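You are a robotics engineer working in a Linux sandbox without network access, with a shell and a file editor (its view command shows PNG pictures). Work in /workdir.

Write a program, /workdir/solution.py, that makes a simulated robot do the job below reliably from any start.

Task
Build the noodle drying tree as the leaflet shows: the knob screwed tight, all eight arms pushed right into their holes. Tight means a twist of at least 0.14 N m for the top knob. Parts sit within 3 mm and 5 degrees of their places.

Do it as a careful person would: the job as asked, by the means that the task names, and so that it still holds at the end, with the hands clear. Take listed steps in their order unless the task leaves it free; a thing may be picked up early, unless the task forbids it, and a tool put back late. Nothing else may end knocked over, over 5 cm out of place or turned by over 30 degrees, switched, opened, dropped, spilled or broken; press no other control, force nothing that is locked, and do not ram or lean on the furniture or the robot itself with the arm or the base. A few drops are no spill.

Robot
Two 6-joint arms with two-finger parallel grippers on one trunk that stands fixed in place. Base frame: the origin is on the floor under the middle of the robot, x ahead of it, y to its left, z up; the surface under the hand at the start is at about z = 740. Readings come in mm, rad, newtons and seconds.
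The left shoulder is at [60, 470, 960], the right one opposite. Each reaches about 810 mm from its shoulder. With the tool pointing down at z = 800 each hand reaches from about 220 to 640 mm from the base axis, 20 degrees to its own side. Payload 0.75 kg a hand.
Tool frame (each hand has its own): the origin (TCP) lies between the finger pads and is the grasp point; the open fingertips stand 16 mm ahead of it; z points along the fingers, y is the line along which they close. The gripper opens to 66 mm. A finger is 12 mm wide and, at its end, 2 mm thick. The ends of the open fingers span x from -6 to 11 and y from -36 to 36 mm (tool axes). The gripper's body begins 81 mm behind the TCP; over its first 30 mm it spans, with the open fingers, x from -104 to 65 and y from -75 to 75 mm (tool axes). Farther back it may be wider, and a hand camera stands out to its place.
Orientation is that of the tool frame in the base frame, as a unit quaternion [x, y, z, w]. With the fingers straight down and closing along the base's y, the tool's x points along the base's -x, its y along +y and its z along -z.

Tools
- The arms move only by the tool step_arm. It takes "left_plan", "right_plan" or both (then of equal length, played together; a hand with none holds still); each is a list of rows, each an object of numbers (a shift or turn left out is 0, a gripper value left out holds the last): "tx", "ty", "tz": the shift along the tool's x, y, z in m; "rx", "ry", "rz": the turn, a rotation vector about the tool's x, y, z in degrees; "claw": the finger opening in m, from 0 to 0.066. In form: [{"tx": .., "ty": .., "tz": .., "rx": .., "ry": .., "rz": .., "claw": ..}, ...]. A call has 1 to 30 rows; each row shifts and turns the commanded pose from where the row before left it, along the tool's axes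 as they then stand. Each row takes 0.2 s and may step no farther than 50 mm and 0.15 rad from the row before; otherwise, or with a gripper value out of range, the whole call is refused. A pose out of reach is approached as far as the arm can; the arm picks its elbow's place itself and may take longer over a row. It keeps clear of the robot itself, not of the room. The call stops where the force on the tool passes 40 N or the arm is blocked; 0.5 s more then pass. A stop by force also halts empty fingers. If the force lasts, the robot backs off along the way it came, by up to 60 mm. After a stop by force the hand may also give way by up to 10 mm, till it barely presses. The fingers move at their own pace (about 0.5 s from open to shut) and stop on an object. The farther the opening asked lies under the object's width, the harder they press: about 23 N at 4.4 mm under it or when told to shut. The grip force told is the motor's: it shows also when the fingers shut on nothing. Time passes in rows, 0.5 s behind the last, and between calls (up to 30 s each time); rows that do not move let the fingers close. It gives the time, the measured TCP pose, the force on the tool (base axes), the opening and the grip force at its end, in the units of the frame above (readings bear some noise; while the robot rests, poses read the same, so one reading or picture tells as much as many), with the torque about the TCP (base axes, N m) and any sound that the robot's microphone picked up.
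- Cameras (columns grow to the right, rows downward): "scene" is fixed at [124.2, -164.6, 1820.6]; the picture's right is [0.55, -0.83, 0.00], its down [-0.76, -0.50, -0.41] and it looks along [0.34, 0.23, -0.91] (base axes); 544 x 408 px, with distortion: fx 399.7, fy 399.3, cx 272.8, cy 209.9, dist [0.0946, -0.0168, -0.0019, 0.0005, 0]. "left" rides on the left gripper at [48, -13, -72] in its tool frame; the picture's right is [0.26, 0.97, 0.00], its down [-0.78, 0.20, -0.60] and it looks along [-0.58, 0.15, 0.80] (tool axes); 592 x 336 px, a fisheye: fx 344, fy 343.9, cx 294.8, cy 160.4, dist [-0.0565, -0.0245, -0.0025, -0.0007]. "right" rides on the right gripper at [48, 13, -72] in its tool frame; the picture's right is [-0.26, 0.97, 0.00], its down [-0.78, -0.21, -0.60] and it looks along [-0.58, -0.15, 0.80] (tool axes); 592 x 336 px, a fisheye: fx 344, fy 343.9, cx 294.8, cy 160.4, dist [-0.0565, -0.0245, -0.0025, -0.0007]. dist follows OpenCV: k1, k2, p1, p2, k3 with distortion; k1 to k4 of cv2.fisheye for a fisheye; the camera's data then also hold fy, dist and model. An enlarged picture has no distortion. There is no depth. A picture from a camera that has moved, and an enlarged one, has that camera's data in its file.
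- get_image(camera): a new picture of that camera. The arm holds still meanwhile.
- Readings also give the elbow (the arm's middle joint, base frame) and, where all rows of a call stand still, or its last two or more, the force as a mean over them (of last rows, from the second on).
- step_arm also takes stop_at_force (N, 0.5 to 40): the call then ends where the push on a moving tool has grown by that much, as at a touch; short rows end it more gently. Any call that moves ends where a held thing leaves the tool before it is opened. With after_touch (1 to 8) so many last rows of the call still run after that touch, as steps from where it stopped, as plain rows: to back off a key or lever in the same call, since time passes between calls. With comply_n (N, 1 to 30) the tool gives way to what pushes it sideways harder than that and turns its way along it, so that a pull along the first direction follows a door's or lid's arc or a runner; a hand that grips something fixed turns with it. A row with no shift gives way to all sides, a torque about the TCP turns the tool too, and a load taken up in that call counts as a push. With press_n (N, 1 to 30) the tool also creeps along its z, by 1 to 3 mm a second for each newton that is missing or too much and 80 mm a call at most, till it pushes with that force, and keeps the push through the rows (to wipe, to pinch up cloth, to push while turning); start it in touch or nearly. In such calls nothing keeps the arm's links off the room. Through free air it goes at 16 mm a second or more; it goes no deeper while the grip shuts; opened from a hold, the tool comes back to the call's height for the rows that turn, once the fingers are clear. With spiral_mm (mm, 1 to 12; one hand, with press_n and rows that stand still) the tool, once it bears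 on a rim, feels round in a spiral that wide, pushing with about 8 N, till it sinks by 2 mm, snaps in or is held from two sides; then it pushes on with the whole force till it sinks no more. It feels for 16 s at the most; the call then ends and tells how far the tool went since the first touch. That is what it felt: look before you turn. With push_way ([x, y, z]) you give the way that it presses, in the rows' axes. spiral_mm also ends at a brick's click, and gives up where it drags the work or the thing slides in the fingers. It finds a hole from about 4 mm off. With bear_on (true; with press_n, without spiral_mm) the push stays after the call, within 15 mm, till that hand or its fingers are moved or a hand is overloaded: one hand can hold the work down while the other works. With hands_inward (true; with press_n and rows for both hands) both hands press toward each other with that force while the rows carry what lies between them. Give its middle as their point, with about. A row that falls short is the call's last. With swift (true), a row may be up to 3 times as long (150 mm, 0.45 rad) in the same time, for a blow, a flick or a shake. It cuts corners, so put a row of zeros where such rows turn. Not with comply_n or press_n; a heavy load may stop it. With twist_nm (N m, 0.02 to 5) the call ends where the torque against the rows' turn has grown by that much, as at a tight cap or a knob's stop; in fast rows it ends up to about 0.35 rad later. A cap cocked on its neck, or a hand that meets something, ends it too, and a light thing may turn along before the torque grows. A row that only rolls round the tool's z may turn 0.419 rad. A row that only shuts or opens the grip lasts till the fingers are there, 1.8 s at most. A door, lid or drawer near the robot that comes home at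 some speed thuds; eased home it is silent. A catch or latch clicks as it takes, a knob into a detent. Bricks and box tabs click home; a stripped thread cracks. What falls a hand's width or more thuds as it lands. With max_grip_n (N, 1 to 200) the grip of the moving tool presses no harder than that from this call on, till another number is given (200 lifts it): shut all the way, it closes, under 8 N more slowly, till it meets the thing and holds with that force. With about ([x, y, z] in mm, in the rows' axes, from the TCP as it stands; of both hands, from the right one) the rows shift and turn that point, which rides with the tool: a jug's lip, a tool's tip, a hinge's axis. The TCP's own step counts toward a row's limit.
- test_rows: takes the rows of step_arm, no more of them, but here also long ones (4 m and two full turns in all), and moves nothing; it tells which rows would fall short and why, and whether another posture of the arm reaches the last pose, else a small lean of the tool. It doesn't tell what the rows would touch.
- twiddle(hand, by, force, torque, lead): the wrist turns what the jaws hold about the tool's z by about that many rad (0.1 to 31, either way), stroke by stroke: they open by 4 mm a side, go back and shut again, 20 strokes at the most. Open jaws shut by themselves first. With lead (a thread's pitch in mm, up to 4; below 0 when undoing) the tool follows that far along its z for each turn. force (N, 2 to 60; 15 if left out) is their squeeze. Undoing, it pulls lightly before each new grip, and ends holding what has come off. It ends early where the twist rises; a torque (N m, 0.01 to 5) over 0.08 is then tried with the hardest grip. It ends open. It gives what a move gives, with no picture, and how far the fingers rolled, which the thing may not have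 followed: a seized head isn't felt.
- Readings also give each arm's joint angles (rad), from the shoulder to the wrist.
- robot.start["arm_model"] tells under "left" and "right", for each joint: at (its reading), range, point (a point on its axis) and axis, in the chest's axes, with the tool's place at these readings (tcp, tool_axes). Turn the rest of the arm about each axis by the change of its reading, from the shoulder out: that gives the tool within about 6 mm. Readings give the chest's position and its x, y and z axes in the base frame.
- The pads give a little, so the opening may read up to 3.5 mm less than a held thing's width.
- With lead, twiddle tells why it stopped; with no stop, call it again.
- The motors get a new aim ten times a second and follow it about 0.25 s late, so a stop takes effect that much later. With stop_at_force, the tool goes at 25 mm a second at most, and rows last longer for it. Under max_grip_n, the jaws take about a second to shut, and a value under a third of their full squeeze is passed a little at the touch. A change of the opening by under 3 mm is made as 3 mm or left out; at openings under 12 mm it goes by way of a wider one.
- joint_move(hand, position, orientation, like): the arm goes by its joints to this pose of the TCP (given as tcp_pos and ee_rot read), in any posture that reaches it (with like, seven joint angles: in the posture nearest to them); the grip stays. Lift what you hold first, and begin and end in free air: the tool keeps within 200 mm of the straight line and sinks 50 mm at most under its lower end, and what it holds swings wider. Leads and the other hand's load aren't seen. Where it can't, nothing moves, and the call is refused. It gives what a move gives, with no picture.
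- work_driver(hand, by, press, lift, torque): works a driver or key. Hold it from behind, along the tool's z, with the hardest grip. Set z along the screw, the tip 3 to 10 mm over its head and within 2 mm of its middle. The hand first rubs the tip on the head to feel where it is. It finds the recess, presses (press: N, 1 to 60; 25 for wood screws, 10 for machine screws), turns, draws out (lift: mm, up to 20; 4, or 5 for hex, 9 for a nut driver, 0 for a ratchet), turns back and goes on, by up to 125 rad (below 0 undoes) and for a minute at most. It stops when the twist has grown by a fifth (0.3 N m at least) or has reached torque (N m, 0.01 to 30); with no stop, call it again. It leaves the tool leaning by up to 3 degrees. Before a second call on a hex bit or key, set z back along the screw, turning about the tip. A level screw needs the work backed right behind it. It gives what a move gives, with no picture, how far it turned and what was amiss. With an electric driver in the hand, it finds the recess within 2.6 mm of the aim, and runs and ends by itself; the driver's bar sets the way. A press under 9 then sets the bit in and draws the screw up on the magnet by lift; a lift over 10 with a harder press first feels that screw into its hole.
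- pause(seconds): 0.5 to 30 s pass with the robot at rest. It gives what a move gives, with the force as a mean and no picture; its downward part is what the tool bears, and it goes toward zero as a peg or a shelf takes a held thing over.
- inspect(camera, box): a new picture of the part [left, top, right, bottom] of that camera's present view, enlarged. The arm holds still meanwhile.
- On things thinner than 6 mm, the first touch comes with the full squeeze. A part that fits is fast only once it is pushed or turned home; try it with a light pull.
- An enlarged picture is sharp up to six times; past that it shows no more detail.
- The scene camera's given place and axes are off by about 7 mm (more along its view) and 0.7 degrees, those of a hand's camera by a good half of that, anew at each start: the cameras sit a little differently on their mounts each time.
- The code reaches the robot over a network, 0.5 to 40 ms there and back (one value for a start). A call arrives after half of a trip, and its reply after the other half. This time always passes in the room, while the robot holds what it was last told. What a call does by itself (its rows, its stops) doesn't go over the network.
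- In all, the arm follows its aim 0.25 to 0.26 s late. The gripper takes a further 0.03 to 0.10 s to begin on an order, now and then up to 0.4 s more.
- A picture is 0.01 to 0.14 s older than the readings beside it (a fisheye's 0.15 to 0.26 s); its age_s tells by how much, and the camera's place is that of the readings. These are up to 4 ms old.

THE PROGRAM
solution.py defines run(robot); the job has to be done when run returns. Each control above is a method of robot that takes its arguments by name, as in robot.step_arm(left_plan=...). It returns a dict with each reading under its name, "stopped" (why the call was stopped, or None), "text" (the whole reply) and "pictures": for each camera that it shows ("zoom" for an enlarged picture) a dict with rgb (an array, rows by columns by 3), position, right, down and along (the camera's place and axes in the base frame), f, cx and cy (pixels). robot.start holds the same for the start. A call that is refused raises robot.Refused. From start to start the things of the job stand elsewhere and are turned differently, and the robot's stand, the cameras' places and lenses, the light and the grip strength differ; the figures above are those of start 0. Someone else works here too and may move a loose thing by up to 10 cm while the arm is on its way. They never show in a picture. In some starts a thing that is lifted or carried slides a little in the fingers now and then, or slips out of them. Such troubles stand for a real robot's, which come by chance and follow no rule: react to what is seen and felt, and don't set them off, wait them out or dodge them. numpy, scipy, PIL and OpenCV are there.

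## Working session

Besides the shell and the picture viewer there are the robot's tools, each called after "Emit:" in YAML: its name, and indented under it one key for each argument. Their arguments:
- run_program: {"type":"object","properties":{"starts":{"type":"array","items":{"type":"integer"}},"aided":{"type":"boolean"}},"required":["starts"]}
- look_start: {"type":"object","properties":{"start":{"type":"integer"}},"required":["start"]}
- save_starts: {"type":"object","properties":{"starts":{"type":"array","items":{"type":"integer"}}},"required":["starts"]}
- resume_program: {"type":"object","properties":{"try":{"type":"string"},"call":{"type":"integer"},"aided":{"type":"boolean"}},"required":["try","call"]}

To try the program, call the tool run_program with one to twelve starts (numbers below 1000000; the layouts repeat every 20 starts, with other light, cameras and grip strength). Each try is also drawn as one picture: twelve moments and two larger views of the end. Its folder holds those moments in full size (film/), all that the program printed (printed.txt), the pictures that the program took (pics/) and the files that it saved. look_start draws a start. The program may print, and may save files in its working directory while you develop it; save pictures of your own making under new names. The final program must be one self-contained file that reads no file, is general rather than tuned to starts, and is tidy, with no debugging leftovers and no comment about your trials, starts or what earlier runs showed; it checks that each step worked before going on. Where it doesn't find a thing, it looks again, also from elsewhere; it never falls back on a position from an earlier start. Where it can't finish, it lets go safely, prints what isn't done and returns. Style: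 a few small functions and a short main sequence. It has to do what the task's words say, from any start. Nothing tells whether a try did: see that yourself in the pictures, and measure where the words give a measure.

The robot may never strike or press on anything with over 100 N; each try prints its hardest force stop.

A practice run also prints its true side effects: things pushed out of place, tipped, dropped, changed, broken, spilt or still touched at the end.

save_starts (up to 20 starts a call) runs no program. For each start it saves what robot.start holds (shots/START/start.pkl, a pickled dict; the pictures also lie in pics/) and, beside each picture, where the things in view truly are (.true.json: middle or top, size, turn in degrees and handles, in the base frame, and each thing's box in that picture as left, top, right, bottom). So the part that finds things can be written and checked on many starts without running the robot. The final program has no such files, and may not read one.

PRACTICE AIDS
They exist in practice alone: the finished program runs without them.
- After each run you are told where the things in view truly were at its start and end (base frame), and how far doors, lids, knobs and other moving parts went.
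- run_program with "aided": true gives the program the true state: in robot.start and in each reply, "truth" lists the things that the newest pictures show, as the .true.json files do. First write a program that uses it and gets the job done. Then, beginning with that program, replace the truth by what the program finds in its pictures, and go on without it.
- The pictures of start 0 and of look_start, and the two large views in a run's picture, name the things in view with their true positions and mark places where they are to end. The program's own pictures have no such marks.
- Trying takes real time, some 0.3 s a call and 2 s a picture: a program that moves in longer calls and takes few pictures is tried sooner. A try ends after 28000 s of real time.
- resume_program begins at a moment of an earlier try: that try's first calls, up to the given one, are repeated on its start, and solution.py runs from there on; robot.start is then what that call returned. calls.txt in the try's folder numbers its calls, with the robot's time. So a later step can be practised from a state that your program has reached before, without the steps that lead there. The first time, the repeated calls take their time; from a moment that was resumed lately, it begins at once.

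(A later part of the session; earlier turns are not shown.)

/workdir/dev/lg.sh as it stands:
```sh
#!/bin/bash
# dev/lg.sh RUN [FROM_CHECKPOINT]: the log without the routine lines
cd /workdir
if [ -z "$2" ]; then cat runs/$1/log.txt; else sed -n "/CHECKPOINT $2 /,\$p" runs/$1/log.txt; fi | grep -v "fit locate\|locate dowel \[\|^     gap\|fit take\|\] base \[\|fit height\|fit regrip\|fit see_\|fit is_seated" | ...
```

```bash
cd /workdir; cat src/55_search.py src/57_survey.py; cat dev/build.sh dev/res.sh dev/guard.py; grep -n "" runs/099_start120/printed.txt | head -60
```

```text
# ---------------------------------------------------------------- looking for things

FLIP = pose(R=turn([np.pi, 0, 0]))
LYING = turn([0, np.pi / 2, 0])
KIT = {'post': 1, 'red hub': 1, 'dark hub': 1, 'long sleeve': 1, 'washer': 1, 'short sleeve': 1, 'knob': 1, 'dowel': 8}
SLABS = 'parts board', 'dowel board', 'base'
REDNESS = {'red hub': (0.55, 2), 'dark hub': (0.1, 0.55), 'knob': (0.15, 0.6), 'washer': (-0.1, 0.5)}


def spot_slab(views, kind, low, high, yaws):
    """The pose of a board or the base, found by its being bluer or redder than the table on all four sides."""
    width, depth, height = np.ptp(SHAPES[kind].solids[0].corners, axis=0)
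    plan = Plan(views, low, high, TABLE + height, 6)
    tint = plan.tint(RED, GREEN) if kind == 'base' else plan.tint(BLUE, RED)
    edges, options = plan.rises(tint.clip(np.median(tint[plan.cover > 0.05]))), []
    sides = [Shape([line]).outline(UP, 6) for line in frame(width, depth, 0).lines]
    for R in map(yawed, yaws):
        scores = np.prod([plan.scores(edges, points @ R.T, ways @ R.T).clip(0) + 0.05 for points, ways in sides], 0)
        options.append((scores.max(), R, plan.points.reshape(-1, 3)[scores.argmax()]))
    _, R, (x, y, _) = max(options, key=lambda option: option[0])
    return pose([x, y, TABLE + half_length(kind)], R)


def ways_to_rest(kind):
    """A part's axes at rest, the height of what it rests on, and the yaws in degrees that differ from above."""
    if kind in ('post', 'dowel'):
        return [(LYING, height, range(0, 180, 3)) for height in (4, 18)]
    return [(np.eye(3), 4, range(0, 90, 15) if 'hub' in kind else [0])] + [(LYING, 4, range(0, 180, 12))] * (kind != 'washer')


def from_above(shape, R):
    eye = 400 * R[2]
    points, ways = shape.outline(eye, 3)
    seen = ~np.any([solid.hides(eye, points) for solid in shape.solids], 0)
    return points[seen] @ R.T, ways[seen] @ R.T


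def guesses(shop, views, kind, centre, radius):
    """Poses at which a part's outline shows all round from above, and its colour too."""
    known = [(t.shape, t.T) for t in shop.things if 'board' not in t.kind]
    for R, height, yaws in ways_to_rest(kind):
        points, ways = from_above(SHAPES[kind], R)
        z, rim = TABLE + height - (SHAPES[kind].corners @ R[2]).min(), radius + norm(points).max()
        plan = Plan(views, centre - rim, centre + rim, z + np.median(points[:, 2]), 2.5, known)
        (least, most), redness = REDNESS.get(kind, (0.0, 0.6)), cv2.blur(plan.tint(RED, GREEN), (5, 5))
        possible = (redness > least) & (redness < most) & (shop.room_at(plan.points, []) > 0)
        for point in shop.ruled_out.get(kind, []):
            possible &= level_span(plan.points, point) > 15
        sides = [np.cos(bearing((points / np.ptp(points, axis=0).clip(1)).T) - k * np.pi / 2) > 0.7 for k in range(4)]
        scores = possible * np.array([np.prod([plan.scores(plan.edges, points[s] @ Y.T, ways[s] @ Y.T) for s in sides], 0)
                                      for Y in map(yawed, np.radians(yaws))])
        for _ in range(3):
            k, row, column = np.unravel_index(scores.argmax(), scores.shape)
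            if scores.max() > 0.1 ** 4:
                yield pose([*plan.points[row, column, :2], z], yawed(yaws[k] * DEG) @ R)
            scores[:, norm(plan.points - plan.points[row, column]) < 25] = 0


def best_views(views, point):
    def merit(view):
        pixel = view.pixels_of(point)
        return (view.shows(pixel, 20) and view.clear[int(pixel[1]), int(pixel[0])]) / norm(point - view.T[:3, 3])
    return [view for view in sorted(views, key=merit, reverse=True)[:6] if merit(view)]


def agreement(shop, views, thing, play, reach=6.0):
    """Fit one thing to the views. Enlarged ones show more than their cameras' places are known to, so these may sway."""
    views = [copy(view) for view in views]
    return shop.refine(views, {thing: play}, [view for view in views if view.model is None and len(views) > 1], reach)[thing]


def likeliest(shop, views, part, poses, play, reach=6.0):
    """Fit a part from the one of these poses that the views bear out best. Returns how well they do."""
    options = []
    for part.T in poses:
        options.append((shop.refine(views, {part: play}, reach=reach)[part], part.T))
    share, part.T = max(options, key=lambda option: option[0])
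    return share


def best_fit(shop, views, kind, poses, least):
    """A part at the one of these poses that the views bear out best, or None."""
    options = [(least, None)]
    for T in poses:
        part, near = Thing(kind, T, sure=False), best_views(views, T[:3, 3])
        if len(near) > 1:
            options.append((agreement(shop, near, part, spread(4, [6, 6, 15])), part))
    return max(options, key=lambda option: option[0])[1]


def spot(shop, views, kind, poses, least):
    """Add the part that is at one of these poses, if any is. The knob's and the post's ends take a second look."""
    part = best_fit(shop, views, kind, poses, least)
    if part and kind == 'knob':
        axes = [np.eye(3), FLIP[:3, :3]] + [yawed(k * np.pi / 5) @ LYING for k in range(10)]
        part = best_fit(shop, views, kind, [pose(part.at, R) for R in axes], 0)
    if part and kind == 'post':
        part = best_fit(shop, views, kind, [backed(part.T, s) @ end for s in range(-48, 49, 8) for end in (np.eye(4), FLIP)], 0)
    if part:
        part.level_out(np.pi if kind == 'knob' else 4 * DEG)
        shop.things.append(part)
    return part


def confirm(shop, views, thing, least=0.33, reach=6.0):
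    """Refine the pose of a thing that lies still, if the views show it there."""
    T = thing.T
    if agreement(shop, views, thing, spread([4, 4, 3 if thing.entered else 0.8], [0.7, 0.7, 5]), reach) < least:
        thing.T = T
        return False
    thing.level_out(np.pi if thing.kind == 'knob' else 4 * DEG)
    return True


def sweep(shop, centre):
    """Views of the table all round a point."""
    arm, views = shop.nearest_first(centre)[0], []
    shop.park(shop.partner(arm))
    for shift in (-130, -130), (100, -130), (200, 0), (100, 130), (-130, 130), (-50, 0):
        with suppress(Trouble):
            shop.watch(arm, [np.r_[centre[:2] + shift, TABLE]], 0, 65, 380, shop.things)
            views.append(shop.look(arm))
    if not views:
        raise Trouble('no view of the table')
    return views


def follow_up(shop, views, slab):
    """Find a board or the base again after it has been moved. Returns whether the views show it."""
    T = slab.T
    slab.T = spot_slab(views, slab.kind, slab.at - 260, slab.at + 260, bearing(T[:3, 0]) + np.arange(-44, 45, 2) * DEG)
    found = confirm(shop, views, slab)
    slab.T = slab.T if found else T
    return found


def take_stock(shop, views, centre):
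    """Check the loose things that the views show, then look in them for the parts that are missing.

    A part that shows neither at its old place nor elsewhere is left to a closer look.
    """
    doubted = []
    for thing in shop.loose():
        near = best_views(views, thing.at)
        if len(near) < 2 or confirm(shop, near, thing):
            continue
        if thing.kind in SLABS:
            follow_up(shop, views, thing)
        else:
            shop.things.remove(thing)
            doubted.append(thing)
    for kind, count in KIT.items():
        for _ in range(count - len(shop.all(kind))):
            spot(shop, views, kind, guesses(shop, views, kind, centre, 270), 0.35)
    for part in doubted:
        if len(shop.all(part.kind)) < KIT[part.kind] and all(norm(part.at - other.at) > 15 for other in shop.things):
            shop.things.append(part)


def locate_base(shop):
    """Look at the base, and search for it if it is not there. Its upper and lower edges are easily mixed up."""
    base = shop['base']
    arm = min(shop.nearest_first(base.at), key=lambda arm: shop.load(arm) is not None)
    shop.park(shop.partner(arm))
    shop.watch(arm, [base.at], 0, 55, 330, shop.things)
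    views, T, steps = [shop.look(arm, base.corners)], base.T, range(-24, 25, 12)
    likeliest(shop, views, base, [slid(T, [x, y, 0]) for x in steps for y in steps], spread([4, 4, 0], [0, 0, 5]), 10)
    if not confirm(shop, views, base, 0.55, 10):
        base.T = T
        if not follow_up(shop, sweep(shop, base.at), base):
            raise Trouble('the base is not seen')


def is_phantom(shop, part):
    """Whether a part would lie within a board or the base, whose edges look like those of a rod."""
    return any(slab.shape.distance(apply(inv(slab.T), [part.at])) < -1 for slab in shop.loose() if slab.kind in SLABS)


def locate(shop, part):
    """Look closely at a loose part, from three sides if need be. Returns the part as it lies there, or None."""
    arm, views = shop.nearest_first(part.at)[0], []
    shop.park(shop.partner(arm))
    for azimuth, dip in (0, 60), (45, 45), (-45, 45):
        with suppress(Trouble):
            shop.watch(arm, [part.at], azimuth, dip, 190 + part.shape.solids[0].radius, [part], views)
            views.append(shop.look(arm, np.vstack([part.corners, around(part.at, 55)])))
            if part.sure and confirm(shop, views, part, 0.4):
                return part
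    if len(views) < 2 and part.sure:
        raise Trouble(f'no good look at the {part.kind}')
    shop.things.remove(part)
    seen = spot(shop, views, part.kind, [part.T, *guesses(shop, views, part.kind, part.at, 30)], 0.3) if views else None
    if seen and not is_phantom(shop, seen):
        seen.sure = True
        return seen
    if seen:
        shop.things.remove(seen)
    if part.sure:
        shop.last_seen = [part.at]
    else:
        shop.ruled_out.setdefault(part.kind, []).append(part.at)
    return None


def find(shop, kind):
    """A loose part of that kind: one that is known, else one near the last place, else one anywhere on the table."""
    def known():
        parts = sorted((part for part in shop.loose() if part.kind == kind), key=lambda part: (part.attempts // 2, not part.sure, -part.at[1]))
        return locate(shop, parts[0]) if parts else None

    if part := known():
        return part
    near = shop.table_edge + 150
    for centre in shop.last_seen + [(near, 0), (near, 320), (near, -320), (near + 220, 320), (near + 180, 0)]:
        centre = np.r_[centre[:2], TABLE]
        views = sweep(shop, centre)
        for _ in range(2):
            take_stock(shop, views, centre)
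            if part := known():
                return part
    raise Hopeless(f'found no {kind} on the table')


# ---------------------------------------------------------------- the survey

# The left arm's views for the calibration; the right arm's are their mirror images. Per view: the point
# looked at, the azimuth from the shoulder's bearing, the dip, the distance and the roll (mm and degrees).
SCAN = ((450, 150, 40, 70, 450, 0), (450, 300, 20, 80, 350, 0), (600, 300, 20, 60, 400, 0), (450, 300, -20, 40, 450, -90),
        (500, 0, 0, 40, 450, -90), (500, 0, 40, 40, 450, -90), (450, 150, 40, 40, 400, 45), (450, 150, -40, 105, 300, 90))
# Rounds of the calibration, from coarse to fine: how far the pictures are shrunk, and the reaches in pixels.
ROUNDS = [[(12, (6, 5, 4, 3)), (8, (5, 4, 3))], [(8, (6, 4, 3)), (5, (5, 4))], [(3, (6, 4, 3)), (2, (4, 3)), (1, (4, 3, 2))]]
ROBOT_PLATE = box((-200, 205), (-650, 650), (740, 835))
LEAFLET = Shape(solids=[Solid([(x, y, z) for x, z in ((0, 740), (155, 1010), (400, 740), (400, 1010)) for y in (-620, 0)])])


def scan(shop, arm):
    shop.park(shop.partner(arm))
    for x, y, aside, dip, distance, roll in SCAN:
        point = np.array([x, arm.sign * y, TABLE])
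        heading = bearing(point - arm.shoulder) + arm.sign * aside * DEG
        shop.travel(arm, arm.viewing(point, heading, dip * DEG, distance, arm.sign * roll * DEG))
        yield shop.look(arm)


def calibrate(shop, views, things, stages):
    """Fit the joints' offsets, the mounts of shoulders and cameras, and the things' places to the views.

    Returns the share of the outlines that found an edge.
    """
    arms, stood = (shop.left, shop.right), [thing.T for thing in things]
    spreads = np.r_[np.tile(np.r_[np.full(6, 2 * DEG), spread(4, 0.3), spread(1.5, 0.25)], 2), np.tile([50, 50, 0.3], len(things))]
    x = np.zeros(len(spreads))
    x[:36] = np.ravel([np.r_[a.offset, gap_to(a.told_camera, a.camera), gap_to(pose(a.shoulder), a.mount)] for a in arms])

    def model(x):
        for arm, (offset, camera, mount) in zip(arms, x[:36].reshape(2, 3, 6)):
            arm.offset, arm.camera, arm.mount = offset, nudged(arm.told_camera, camera), nudged(pose(arm.shoulder), mount)
        poses, seen = [slid(T, dx) for T, dx in zip(stood, x[36:].reshape(-1, 3))], []
        for view in views:
            tool = inv(view.arm.camera)
            room = tool @ inv(view.arm.forward(view.angles + view.arm.offset))
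            seen += [room @ T for T in poses] + [tool @ pose([0, side * view.gap / 2, 0]) for side in FINGER_EDGES]
        return seen

    shapes = [thing.shape for thing in things] + list(FINGER_EDGES.values())
    for factor, reaches in stages:
        coarse = [view.shrunk(factor) for view in views]
        x, found, count = fit([(view, shape) for view in coarse for shape in shapes], model, spreads, reaches, x)
        model(x)
        views = [placed(view) for view in views]
    for thing, T, dx in zip(things, stood, x[36:].reshape(-1, 3)):
        thing.T = slid(T, dx)
    return np.average(found, weights=count + 1e-6)


def table_edge(views, base):
    plan = Plan(views, (130, -400), (base.at[0] - 110, 400), TABLE, 4)
    return plan.points[0, np.argmax(plan.edges[0].mean(0) * plan.rises(plan.tint(RED, GREEN))[0].mean(0)), 0]


def survey(shop):
    """Calibrate the arms on the boards and the base, then find the parts."""
    shop.things = []
    shop.keep_out = [(box((150, 1100), (-600, 750), (740, 870)) + box((600, 1100), (-600, 750), (870, 1020)), np.eye(4))]
    left, right = list(scan(shop, shop.left)), list(scan(shop, shop.right))
    slant, square = np.arange(-30, 31, 3) * DEG, np.arange(0, 90, 3) * DEG
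    for stages in ROUNDS:
        shop.things = [Thing(kind, spot_slab(views, kind, (200, y0), (800, y1), yaws)) for kind, views, y0, y1, yaws in (
            ('parts board', left, -50, 650, slant), ('dowel board', right, -600, 100, slant), ('base', left + right, -300, 300, square))]
        found = calibrate(shop, left + right, shop.things, stages)
    if found < 0.5:
        raise Trouble('the calibration does not fit the pictures')
    shop.table_edge, rack = table_edge(left + right, shop['base']), shop['dowel board'].T
    shop.keep_out = [(ROBOT_PLATE, np.eye(4)), (LEAFLET, pose([rack[0, 3] + 120, 0, 0]))]
    shop.things += [Thing('dowel', rack @ pose([0, y, 18.5], LYING)) for y in np.arange(-122.5, 123, 35)]
    shop.things += [Thing('post', shop['parts board'].T @ pose([3, 115, 21], LYING))]
    centre = shop['parts board'].at + [45, 0, 0]
    take_stock(shop, left + right + sweep(shop, centre), centre)
    return True
#!/bin/bash
# no argument: the final program; else with hooks and an experiment file
cd /workdir
if [ -z "$1" ]; then cat src/*.py > solution.py; else cat src/*.py dev/hooks.py "$@" dev/guard.py > solution.py; fi
python3 -m py_compile solution.py && rm -rf __pycache__ && wc -l solution.py
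#!/bin/bash
# dev/res.sh RUN CHECKPOINT [STOP_AFTER]: builds the dev program resuming there and prints the call number
cd /workdir
if [ -z "$1" ]; then echo "" > /tmp/res.py; else
case $2 in c*) C="'$2'";; *) C=$2;; esac
printf "\nRESUME = ('$1', $C)\nSTOP_AFTER = ${3:-99}\n" > /tmp/res.py
grep -h "CHECKPOINT $2 " runs/$1/log.txt; fi
dev/build.sh dev/z1.py /tmp/res.py
_run = run
def run(robot):
    try: _run(robot)
    except Exception:
        if SHOP: checkpoint(SHOP[0], 'crash')
        raise
1:Stopped: it did not work out in many tries. Not done: long sleeve, dark hub, short sleeve, red hub, washer, knob, arm, arm, arm, arm, arm, arm, arm, arm, last check of the arms.
```

```bash
cd /workdir; cat dev/hooks.py | head -150; W=220 dev/lg.sh 099_start120 | tail -60
```

```text
# ======== development hooks (never part of the final program)
import pickle, time, os, traceback
np.set_printoptions(precision=2, suppress=True, linewidth=170)
NAMES = {'weighted tree base': 'base', 'square post': 'post', 'thick washer': 'washer', 'top knob': 'knob', 'dowel arm': 'dowel'}
class Counted:
    def __init__(self, robot, n=0):
        self._r, self.n, self.start, self.Refused, self.last_truth = robot, n, robot.start, robot.Refused, robot.start.get('truth')
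    def __getattr__(self, name):
        f = getattr(self._r, name)
        def g(**kw):
            self.n += 1
            r = f(**kw)
            if r.get('truth'): self.last_truth = r['truth']
            return r
        return g
SHOP = []
View.__getstate__ = lambda v: {k: x for k, x in v.__dict__.items() if k not in ('lab', 'clear')}
class _P(pickle.Pickler):
    def persistent_id(self, o):
        if isinstance(o, Counted): return 'robot'
        if isinstance(o, type) and o.__name__ in globals() and globals()[o.__name__] is o and o.__name__ in ('Workshop','Arm','Thing','View','Lens','Shape','Solid','Job','Seat'): return 'cls:' + o.__name__
        for k, v in SHAPES.items():
            if o is v: return 'shape:' + k
        if o is FOREARM_SHAPE: return 'g:FOREARM_SHAPE'
        for k in (1,-1):
            if o is FINGERS[k]: return 'e:FINGERS[%d]'%k
        for k in PALM:
            if o is PALM[k]: return 'e:PALM[%r]'%k
class _U(pickle.Unpickler):
    def persistent_load(self, pid):
        if pid == 'robot': return self.robot
        a, b = pid.split(':')
        return SHAPES[b] if a == 'shape' else eval(b) if a=='e' else globals()[b]
def dump(obj, name):
    with open(name, 'wb') as f: _P(f).dump(obj)
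def load(name, robot=None):
    with open(name, 'rb') as f:
        u = _U(f); u.robot = robot; return u.load()
def checkpoint(shop, name):
    shop.n_calls = shop.robot.n
    dump(shop, f'cp_{name}.pkl'); print(f'CHECKPOINT {name} at call {shop.robot.n} t={shop.left.readings["time_s"]:.0f} cpu={time.process_time():.0f}')
def resume(robot, run, name):
    robot = Counted(robot); shop = load(f'/workdir/runs/{run}/cp_{name}.pkl', robot); robot.n = shop.n_calls; SHOP[:] = [shop]
    return shop
def true_things(truth):
    out = []
    for t in truth:
        n = NAMES.get(t['name'], t['name']); a = np.radians(t['yaw']); c = np.array(t['centre'], float)
        if n not in SHAPES: continue
        if n == 'dowel': c[2] = 762.5; out.append(Thing(n, pose(c, yawed(a) @ turn([0, np.pi / 2, 0]))))
        elif n == 'post':
            out.append(Thing(n, pose(c, yawed(a + np.pi / 2) @ turn([0, np.pi / 2, 0]))))
            out.append(Thing('parts board', pose(c + yawed(a + np.pi / 2) @ [-3, -115, -21], yawed(a + np.pi / 2))))
        else:
            if n == 'washer': c[2] = t['foot_top_z'][0] + 4.5
            out.append(Thing(n, pose(c, yawed(a))))
    D = np.array([t.at for t in out if t.kind == 'dowel'])
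    if len(D) > 1:
        d = D[D[:, 1].argmax()] - D[D[:, 1].argmin()]
        out.append(Thing('dowel board', pose([*D.mean(0)[:2], 744], yawed(bearing(d) - np.pi / 2))))
    return out
def show_truth(shop, *kinds, look=True):
    T = shop.robot.get_image(camera='scene').get('truth', []) if look else shop.robot.last_truth or []
    for t in T:
        if NAMES.get(t['name'], t['name']) in kinds: print('   TRUTH', t['name'], t['centre'], 'yaw', t['yaw'], 'tilt', t['tilt'], t['foot_top_z'])
def draw(view, things, scale=1, color=(0, 255, 0)):
    im = cv2.resize(view.picture['rgb'][:, :, ::-1].copy(), None, fx=scale, fy=scale, interpolation=cv2.INTER_CUBIC)
    items = [(t.shape, inv(view.T) @ t.T) if isinstance(t, Thing) else t for t in things]
    for s, M in items:
        for u in (view.outline(s, M, [i for i in items if i[0] is not s or i[1] is not M], 6.0 / scale)[1] + 0.5) * scale - 0.5:
            cv2.circle(im, tuple((u * 16).round().astype(int)), 10, color, -1, cv2.LINE_AA, 4)
    return im
def dbg(shop, views, things, tag=''):
    os.makedirs('dbg', exist_ok=True)
    for k, v in enumerate(views): cv2.imwrite(f'dbg/{shop.robot.n:04d}_{k}{tag}.jpg', draw(v, things), [1, 90])
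def ps(T): return f'{T[:3,3]} z{T[:3,2]} yaw {np.degrees(bearing(T[:3,0])):.1f}'
def gs(g): return f'{g[:3]} {np.degrees(g[3:])}'
[192 t361 c50] take post left lean 68 h -42 open 30 at [429.28  87.09 863.05]
Trying again: the post has moved.
     at counted>move_tree>drag>pick>take
     spot [-20 -10   0] []
[212 t400 c55] take post left lean 68 h -42 open 30 at [428.31  87.26 863.34]
Trying again: the post has moved.
     at counted>move_tree>drag>pick>take
     spot [-20 -10   0] []
[232 t440 c61] take post left lean 68 h -42 open 30 at [428.42  87.56 863.4 ]
Trying again: the post has moved.
     at counted>move_tree>drag>pick>take
     spot [-20 -10   0] []
[252 t479 c66] take post left lean 68 h -42 open 30 at [428.46  87.55 863.29]
Trying again: the post has moved.
     at counted>move_tree>drag>pick>take
     spot [-20 -10   0] []
[272 t519 c71] take post left lean 68 h -42 open 30 at [428.4   87.41 863.23]
Trying again: the post has moved.
     at counted>move_tree>drag>pick>take
     spot [-20 -10   0] []
[292 t558 c77] take post left lean 68 h -42 open 30 at [428.57  87.24 863.31]
Trying again: the post has moved.
     at counted>move_tree>drag>pick>take
     spot [-20 -10   0] []
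[312 t597 c82] take post left lean 68 h -42 open 30 at [428.24  87.28 863.41]
Trying again: the post has moved.
     at counted>move_tree>drag>pick>take
     spot [-20 -10   0] []
[332 t636 c88] take post left lean 68 h -42 open 30 at [428.37  87.52 863.43]
Trying again: the post has moved.
     at counted>move_tree>drag>pick>take
     spot [-20 -10   0] []
[352 t676 c93] take post left lean 68 h -42 open 30 at [428.56  87.46 863.56]
Trying again: the post has moved.
     at counted>move_tree>drag>pick>take
     spot [-20 -10   0] []
[372 t716 c99] take post left lean 68 h -42 open 30 at [428.38  87.37 863.44]
Trying again: the post has moved.
     at counted>move_tree>drag>pick>take
     spot [-20 -10   0] []
[392 t755 c104] take post left lean 68 h -42 open 30 at [428.42  87.46 863.51]
Trying again: the post has moved.
     at counted>move_tree>drag>pick>take
     spot [-20 -10   0] []
[412 t795 c110] take post left lean 68 h -42 open 30 at [428.67  87.42 863.43]
Trying again: the post has moved.
     at counted>move_tree>drag>pick>take
     spot [-20 -10   0] []
[432 t834 c115] take post left lean 68 h -42 open 30 at [428.48  87.56 863.51]
Trying again: the post has moved.
     at counted>move_tree>drag>pick>take
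     spot [-20 -10   0] []
[452 t873 c120] take post left lean 68 h -42 open 30 at [428.29  87.4  863.57]
Trying again: the post has moved.
     at counted>move_tree>drag>pick>take
     spot [-20 -10   0] []
[472 t912 c125] take post left lean 68 h -42 open 30 at [428.54  87.59 863.47]
Trying again: the post has moved.
     at counted>move_tree>drag>pick>take
Stopped: it did not work out in many tries. Not done: long sleeve, dark hub, short sleeve, red hub, washer, knob, arm, arm, arm, arm, arm, arm, arm, arm, last check of the arms.
```

```bash
cd /workdir; cat dev/dry2.py; cat dev/d1.py; cat dev/z1.py
```

```text
# dry runs with the base ending off its target and the parts a little elsewhere
exec(open('/workdir/dev/dry.py').read().split("if __name__")[0])
_drag = drag
def drag(shop, shift):
    _drag(shop, shift); b = shop['base']; b.T = slid(b.T, np.r_[RNG.uniform(-12, 12, 2), RNG.uniform(-7, 7) * DEG])
def job(a):
    global RNG
    n, seed = a; RNG = np.random.default_rng(100 * seed + n); r = one(n)
    if '!' in r: dump(SHOP[0], f'/tmp/fail{n}_{seed}.pkl')
    return f'seed {seed} ' + r
if __name__ == '__main__':
    for seed in map(int, sys.argv[1].split(',')):
        for n in [int(a) for a in sys.argv[2:]] or range(20): print(job((n, seed)), flush=True)
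exec(open('/workdir/dev/dry.py').read().split("if __name__")[0])
def why(shop, arm, part, seat, grips, top=12):
    rows=[]; room=Room(shop,arm,[part],None if part.carrier is shop.partner(arm) else shop.partner(arm).rest); later=Room(shop,arm,[part],standing_by(shop,shop.partner(arm),seat)); n=0
    for lean,height,depth in itertools.product(*grips):
        for azimuth in range(0,360,90 if part.kind=='post' else 15):
            grip = pose([0, 0, height], pointing(azimuth * DEG, lean * DEG)) @ pose([-4.5 * (lean != 0), 0, -depth])
            for f,side in enumerate((np.eye(4), FLIP)[:1 if part.kind in ('post', 'knob') or seat.engages(part) else 2]):
                T=part.T@side@grip
                if T[2,2]>-0.15: continue
                q=arm.solve(T); n+=1
                if q is None: continue
                op=min(WIDTHS[part.kind]+9,66); c=room.clearance(q,op)
                path=arm.straight(q,backed(T,55),14); pc=min(room.clearance(p,op) for p in path) if path else -99
                rows.append((min(c,pc),lean,height,depth,azimuth,f,c,pc,grip))
    print(arm.side,part.kind,part.at,'options',n,'reachable',len(rows))
    for r in sorted(rows,key=lambda r:-r[0])[:top]:
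        P=seat.postures(arm,r[-1]); cl=[]
        for _,seat.spin,q in P[:4]:
            path=arm.straight(q,seat.above(0)@r[-1],25); cl.append(round(float(min(later.clearance(p,WIDTHS[part.kind]+6) for p in [q]+path)),1) if path else None)
        print('   lean %d h %.0f d %.0f az %d flip %d clear %.1f path %.1f'%r[1:-1],'seatings',len(P),cl)
def state(n):
    shop=load(f'/tmp/dry{n}.pkl'); SHOP[:]=[shop]; return shop
def blockers(shop,arm,q,gap,without=()):
    out=[]
    for nm,(shape,T) in zip(('f+','f-','palm','forearm'),arm.body(q,gap)):
        for t in shop.things:
            if t in without: continue
            d=shape.distance(apply(inv(T)@t.T,t.shape.skin))
            if d<5: out.append((nm,t.kind,round(float(d),1)))
        for k,(s,N) in enumerate(shop.keep_out):
            d=min(shape.distance(apply(inv(T)@N,s.skin)),s.distance(apply(inv(N)@T,shape.corners)))
            if d<5: out.append((nm,f'keep{k}',round(float(d),1)))
    return out
def top(shop,extra=(),name='/tmp/a.png'):
    im=np.full((800,1300,3),255,np.uint8)
    def px(p): return np.int32(np.c_[650-p[:,1],850-p[:,0]])
    for s,T,c in [(t.shape,t.T,(0,0,200) if t.kind in KIT else (120,120,120)) for t in shop.things]+[(s,T,(200,150,0)) for s,T in shop.keep_out]+[(s,T,(0,150,0)) for s,T in extra]:
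        for so in s.solids: cv2.polylines(im,[cv2.convexHull(px(apply(T,so.corners)))],True,c,1,cv2.LINE_AA)
    cv2.line(im,(0,int(850-shop.table_edge)),(1300,int(850-shop.table_edge)),(0,0,0))
    for a in shop.left,shop.right: cv2.circle(im,tuple(px(a.shoulder[None])[0]),6,(0,0,0),-1)
    cv2.imwrite(name,im); return im

# ======== logging of a whole run
def _now(shop): return f'[{shop.robot.n} t{shop.left.readings["time_s"]:.0f} c{time.process_time():.0f}]'
def _truth(shop, kinds, near=None):
    out = ''
    for t in shop.robot.last_truth or []:
        k = NAMES.get(t['name'], t['name'])
        if k in kinds and (near is None or k != 'dowel' or norm(np.array(t['centre']) - near) < 30):
            out += f" | TRUE {k} {t['centre']} y{t['yaw']} t{t['tilt']} {t['foot_top_z']}"
    return out
def _wrap(name, before=None, after=None):
    f = globals()[name]
    def g(*a, **k):
        if before: before(*a, **k)
        r = f(*a, **k)
        if after: after(r, *a, **k)
        return r
    globals()[name] = g
_wrap('take', lambda shop, arm, part, grip, op: print(_now(shop), f'take {part.kind} {arm.side} lean {np.degrees(np.arccos(-grip[2,2])):.0f} h {grip[2,3]:.0f} open {op:.0f} at {part.at}'),
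      lambda r, shop, arm, part, grip, op: print(f'     gap {arm.gap} miss {gs(gap_to(part.place, inv(grip)))}'))
_wrap('locate', None, lambda r, shop, part: print(_now(shop), 'locate', part.kind, ps(r.T) if r else None, _truth(shop, [part.kind], part.at)))
_wrap('locate_base', None, lambda r, shop: print(_now(shop), 'base', ps(shop['base'].T), _truth(shop, ['base'])))
_wrap('work_spot', None, lambda r, shop: print('     spot', r[0], [t.kind for t in r[1]]))
_wrap('sweep', lambda shop, c: print(_now(shop), 'sweep', c))
_wrap('put_down', lambda shop, arm, part, seats: print(_now(shop), 'put down', part.kind))
_wrap('screw_down', None, lambda r, shop, arm, knob: print('     screwed', arm.reading('moment'), arm.T[:3, 3]))
def _radii(shop, T=None):
    T = T or shop.robot._r.get_image(camera='scene').get('truth', []); g = {t['name']: np.array(t['centre']) for t in T}; out = []
    for t in T:
        c = np.array(t['centre']); hub = 'dark hub' if c[2] < 915 else 'red hub'
        if t['name'] == 'dowel arm' and 860 < c[2] < 975 and hub in g:
            d = c - g[hub]; out.append((hub[0], round(bearing(d) / DEG), round(float(norm(d[:2])) - 82, 1)))
    y = {t['name']: t['yaw'] for t in T}; b = y.get('weighted tree base', 0)
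    return ' '.join(f'{h}{a}:{r}' for h, a, r in sorted(out)) + ' YAW ' + ' '.join(f'{n[:4]}:{(y[n] - b + 45) % 90 - 45:.0f}' for n in ('square post', 'dark hub', 'red hub', 'top knob') if n in y)
def _true_dowel(shop, part, seat):
    T = shop.robot.last_truth or []; hub = [t for t in T if t['name'] == seat.anchor.kind]
    ds = [t for t in T if t['name'] == 'dowel arm' and norm(np.array(t['centre']) - part.at) < 25]
    if not hub or not ds: return ''
    d = np.array(ds[0]['centre']) - hub[0]['centre']
    return f"TRUE h {norm(d[:2]) - 82:.1f} dz {d[2]} hub {hub[0]['centre']} y{hub[0]['yaw']} dowel y{ds[0]['yaw']} t{ds[0]['tilt']}"
def _tilt(shop): return f'tilt {np.degrees(shop["post"].axis[:2])}'
def _fresh(shop):
    if AIDED[0]: shop.robot.last_truth = shop.robot._r.get_image(camera='scene').get('truth', [])
def _hs(r, shop, part, seat, view):
    if FRESH: _fresh(shop)
    print(_now(shop), f'  height {r:.1f} off {(inv(seat.T) @ part.T)[:2, 3]} {_tilt(shop)}', _true_dowel(shop, part, seat), _radii(shop, shop.robot.last_truth) if FRESH else '')
FRESH = False
_wrap('height_seen', None, _hs)
_pressing_pose = pressing_pose
def pressing_pose(shop, arm, *a):
    T, q = _pressing_pose(shop, arm, *a); arm.press_at = T
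    print(_now(shop), f'  press {arm.side} lean {np.degrees(np.arccos(-T[2,2])):.0f} aside {np.degrees(wrap(bearing(T[:3,2]) - bearing(T[:3,3] - arm.shoulder))):.0f} strain {strain(q):.2f}')
    return T, q
_play = Arm.play
def play(arm, rows, **o):
    T = arm.T; _play(arm, rows, **o)
    if o.get('bear_on'): arm.pressed = arm.T; print(f'     pressed: before {gap_to(arm.press_at, T)[:3]} after {gap_to(arm.press_at, arm.T)[:3]} F {arm.reading("ft_force")}')
Arm.play = play
_likeliest = likeliest
def likeliest(shop, views, part, poses, play, reach=6.0):
    r = _likeliest(shop, views, part, poses, play, reach)
    if traceback.extract_stack()[-2].name == 'start_knob':
        print(_now(shop), f'  catch: rise {poses[1][2, 3] - poses[0][2, 3]:.1f} washer {part.at - poses[0][:3, 3]} share {r:.2f}', _truth(shop, ['washer', 'knob'])); dbg(shop, views, [part], '_catch')
    return r
_wrap('turn_to_stop', lambda arm, d: print('     turn to stop'))
_wrap('wiggle', lambda arm, part, seat, h: print(f'     wiggle from {seat.height(part):.1f}'))
_wrap('push_home', lambda shop, part, seat: print(_now(shop), f'push home from {seat.height(part):.1f}'))
_wrap('come_up', lambda shop, arm, part, grip, op: traceback.extract_stack()[-3].name != 'take' and print(_now(shop), f'  come up {part.kind} {arm.side} lean {np.degrees(np.arccos(-grip[2,2])):.0f} h {grip[2,3]:.0f}'))
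_wrap('is_seated', None, lambda r, shop, part, seat: print(_now(shop), 'seated', part.kind, r, (inv(seat.T) @ part.T)[:3, 3],
      _true_dowel(shop, part, seat) + ' ALL ' + (_radii(shop) if AIDED[0] else '') if part.kind == 'dowel' else _truth(shop, [part.kind, 'post'], part.at)))
_measure = measure
def measure(shop, views, part, *a, **k):
    caller = traceback.extract_stack()[-2].name
    if caller == 'see_in_hub': dump((shop, views, part, shop.robot.last_truth), f'sea_{shop.robot.n}.pkl')
    return _measure(shop, views, part, *a, **k)
AIDED = [False]
_wrap('recover', lambda shop, *a: print('     at', '>'.join(f.name for f in traceback.extract_tb(sys.exc_info()[2])[1:] if f.name != 'g')))
import sys
_refine = Workshop.refine
def refine(shop, views, loose, shaky=(), reach=6.0):
    before = {t: t.T for t in loose}
    r = _refine(shop, views, loose, shaky, reach)
    caller = [f.name for f in traceback.extract_stack() if f.name not in ('g', 'refine', 'agreement')]
    if caller[-2:] == ['measure'] * 2: caller.pop()
    if caller[-1] == 'measure' or caller[-2] in ('take', 'locate', 'locate_base', 'regrip') or caller[-1] in ('steadying', 'push_home'):
        if caller[-1] in ('steadying', 'push_home'): caller.append('')
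        ts = list(loose); ts = [ts[0]] + ts[1:][-1:] if len(ts) < 3 or ts[-1].kind not in PLAY or isinstance(ts[-1].carrier, Arm) else [ts[0], ts[-1]]
        print('       fit', caller[-2], ' | '.join(f'{t.kind} {r[t]:.2f} d {gs(gap_to(before[t], t.T))}' for t in ts))
        dbg(shop, views, list(loose), '_' + caller[-2])
    return r
Workshop.refine = refine
_persist = persist
RESUME = None
def persist(shop, step, *seat, **k):
    shop.step_no = getattr(shop, 'step_no', 0) + 1
    if shop.step_no <= getattr(shop, 'skip', 0): return True
    def counted(shop, *seat):
        shop.sub_no = getattr(shop, 'sub_no', 0) + 1
        shop.step_no -= 1; shop.n_calls = shop.robot.n; dump(shop, f'cp_c{shop.robot.n}.pkl'); shop.step_no += 1
        return step(shop, *seat)
    r = _persist(shop, counted, *seat, **k)
    if step is survey: print('survey', [(t.kind, t.at.round().tolist()) for t in shop.things if t.kind != 'dowel'], 'edge', shop.table_edge)
    checkpoint(shop, shop.step_no)
    if shop.step_no >= STOP_AFTER: raise Hopeless('enough')
    return r
STOP_AFTER = 99
_Workshop_init = Workshop.__init__
def _init(self, robot):
    if RESUME:
        old = resume(robot, *RESUME); self.__dict__ = old.__dict__; self.skip, self.step_no = old.step_no, 0
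        for t in self.things: t.attempts = getattr(t, 'attempts', 0); t.taken_from = getattr(t, 'taken_from', None)
    else: _Workshop_init(self, Counted(robot))
    SHOP[:] = [self]; AIDED[0] = 'truth' in robot.start or bool(RESUME)
Workshop.__init__ = _init
_spot = spot
def spot(shop, views, kind, poses, least):
    if traceback.extract_stack()[-2].name == 'locate':
        poses = list(poses); dump((shop, views, kind, poses), f'loc_{shop.robot.n}.pkl')
    return _spot(shop, views, kind, poses, least)
_follow = Arm.follow
def follow(arm, path, learn=0.0):
    q0 = arm.q
    try: _follow(arm, path, learn)
    finally:
        names = [f.name for f in traceback.extract_stack() if f.name not in ('g', 'follow')]
        g = gap_to(arm.forward(path[-1]), arm.T)
        with open('leads.pkl', 'ab') as f: pickle.dump(dict(n=arm.robot.n, side=arm.side, names=names[-3:], q0=q0 - arm.offset, path=np.array(path) - arm.offset, command=arm.command, q=arm.q - arm.offset, learn=learn, load=SHOP[0].load(arm) is not None), f)
        with open('moves.txt', 'a') as f:
            print(arm.robot.n, arm.side[0], '>'.join(names[-3:]), f'len {norm(gap_to(arm.forward(q0), arm.forward(path[-1]))[:3]):.1f} miss {g[:3].round(1)} {norm(g[3:]) / DEG:.1f} dq {((arm.q - path[-1]) / DEG).round(2)} F {arm.reading("ft_force")} gap {arm.gap}', file=f)
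Arm.follow = follow
_set_gap = Arm.set_gap
def set_gap(arm, gap, **o):
    T = arm.T; _set_gap(arm, gap, **o)
    with open('moves.txt', 'a') as f: print(arm.robot.n, arm.side[0], f'set_gap {gap:.0f} -> {arm.gap} moved {gap_to(T, arm.T)[:3].round(1)} F {arm.reading("ft_force")}', file=f)
Arm.set_gap = set_gap
_roll = Arm.roll
def roll(arm, to, step=0.4, **o):
    T = arm.T; r = _roll(arm, to, step, **o)
    with open('moves.txt', 'a') as f: print(arm.robot.n, arm.side[0], f'roll {to:.2f} -> {arm.q[5]:.2f} {r} moved {gap_to(T, arm.T)[:3].round(1)} F {arm.reading("ft_force")} M {arm.reading("moment")}', file=f)
    return r
Arm.roll = roll
_look = Workshop.look
def look(shop, arm, points=None):
    v = _look(shop, arm, points); os.makedirs('views', exist_ok=True)
    dump(dict(side=arm.side, angles=v.angles, gap=v.gap, beside=v.beside, position=list(v.picture['position']), f=v.picture['f'],
              things=[(t.kind, t.T) for t in shop.things]), f'views/{shop.robot.n:04d}.pkl')
    return v
Workshop.look = look
import builtins
def print(*a, file=None, **k):
    if file: return builtins.print(*a, file=file, **k)
    with open('log.txt', 'a') as f: builtins.print(*a, file=f, **k)
    if str(a[0]).startswith('Stopped'): builtins.print(*a)
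```

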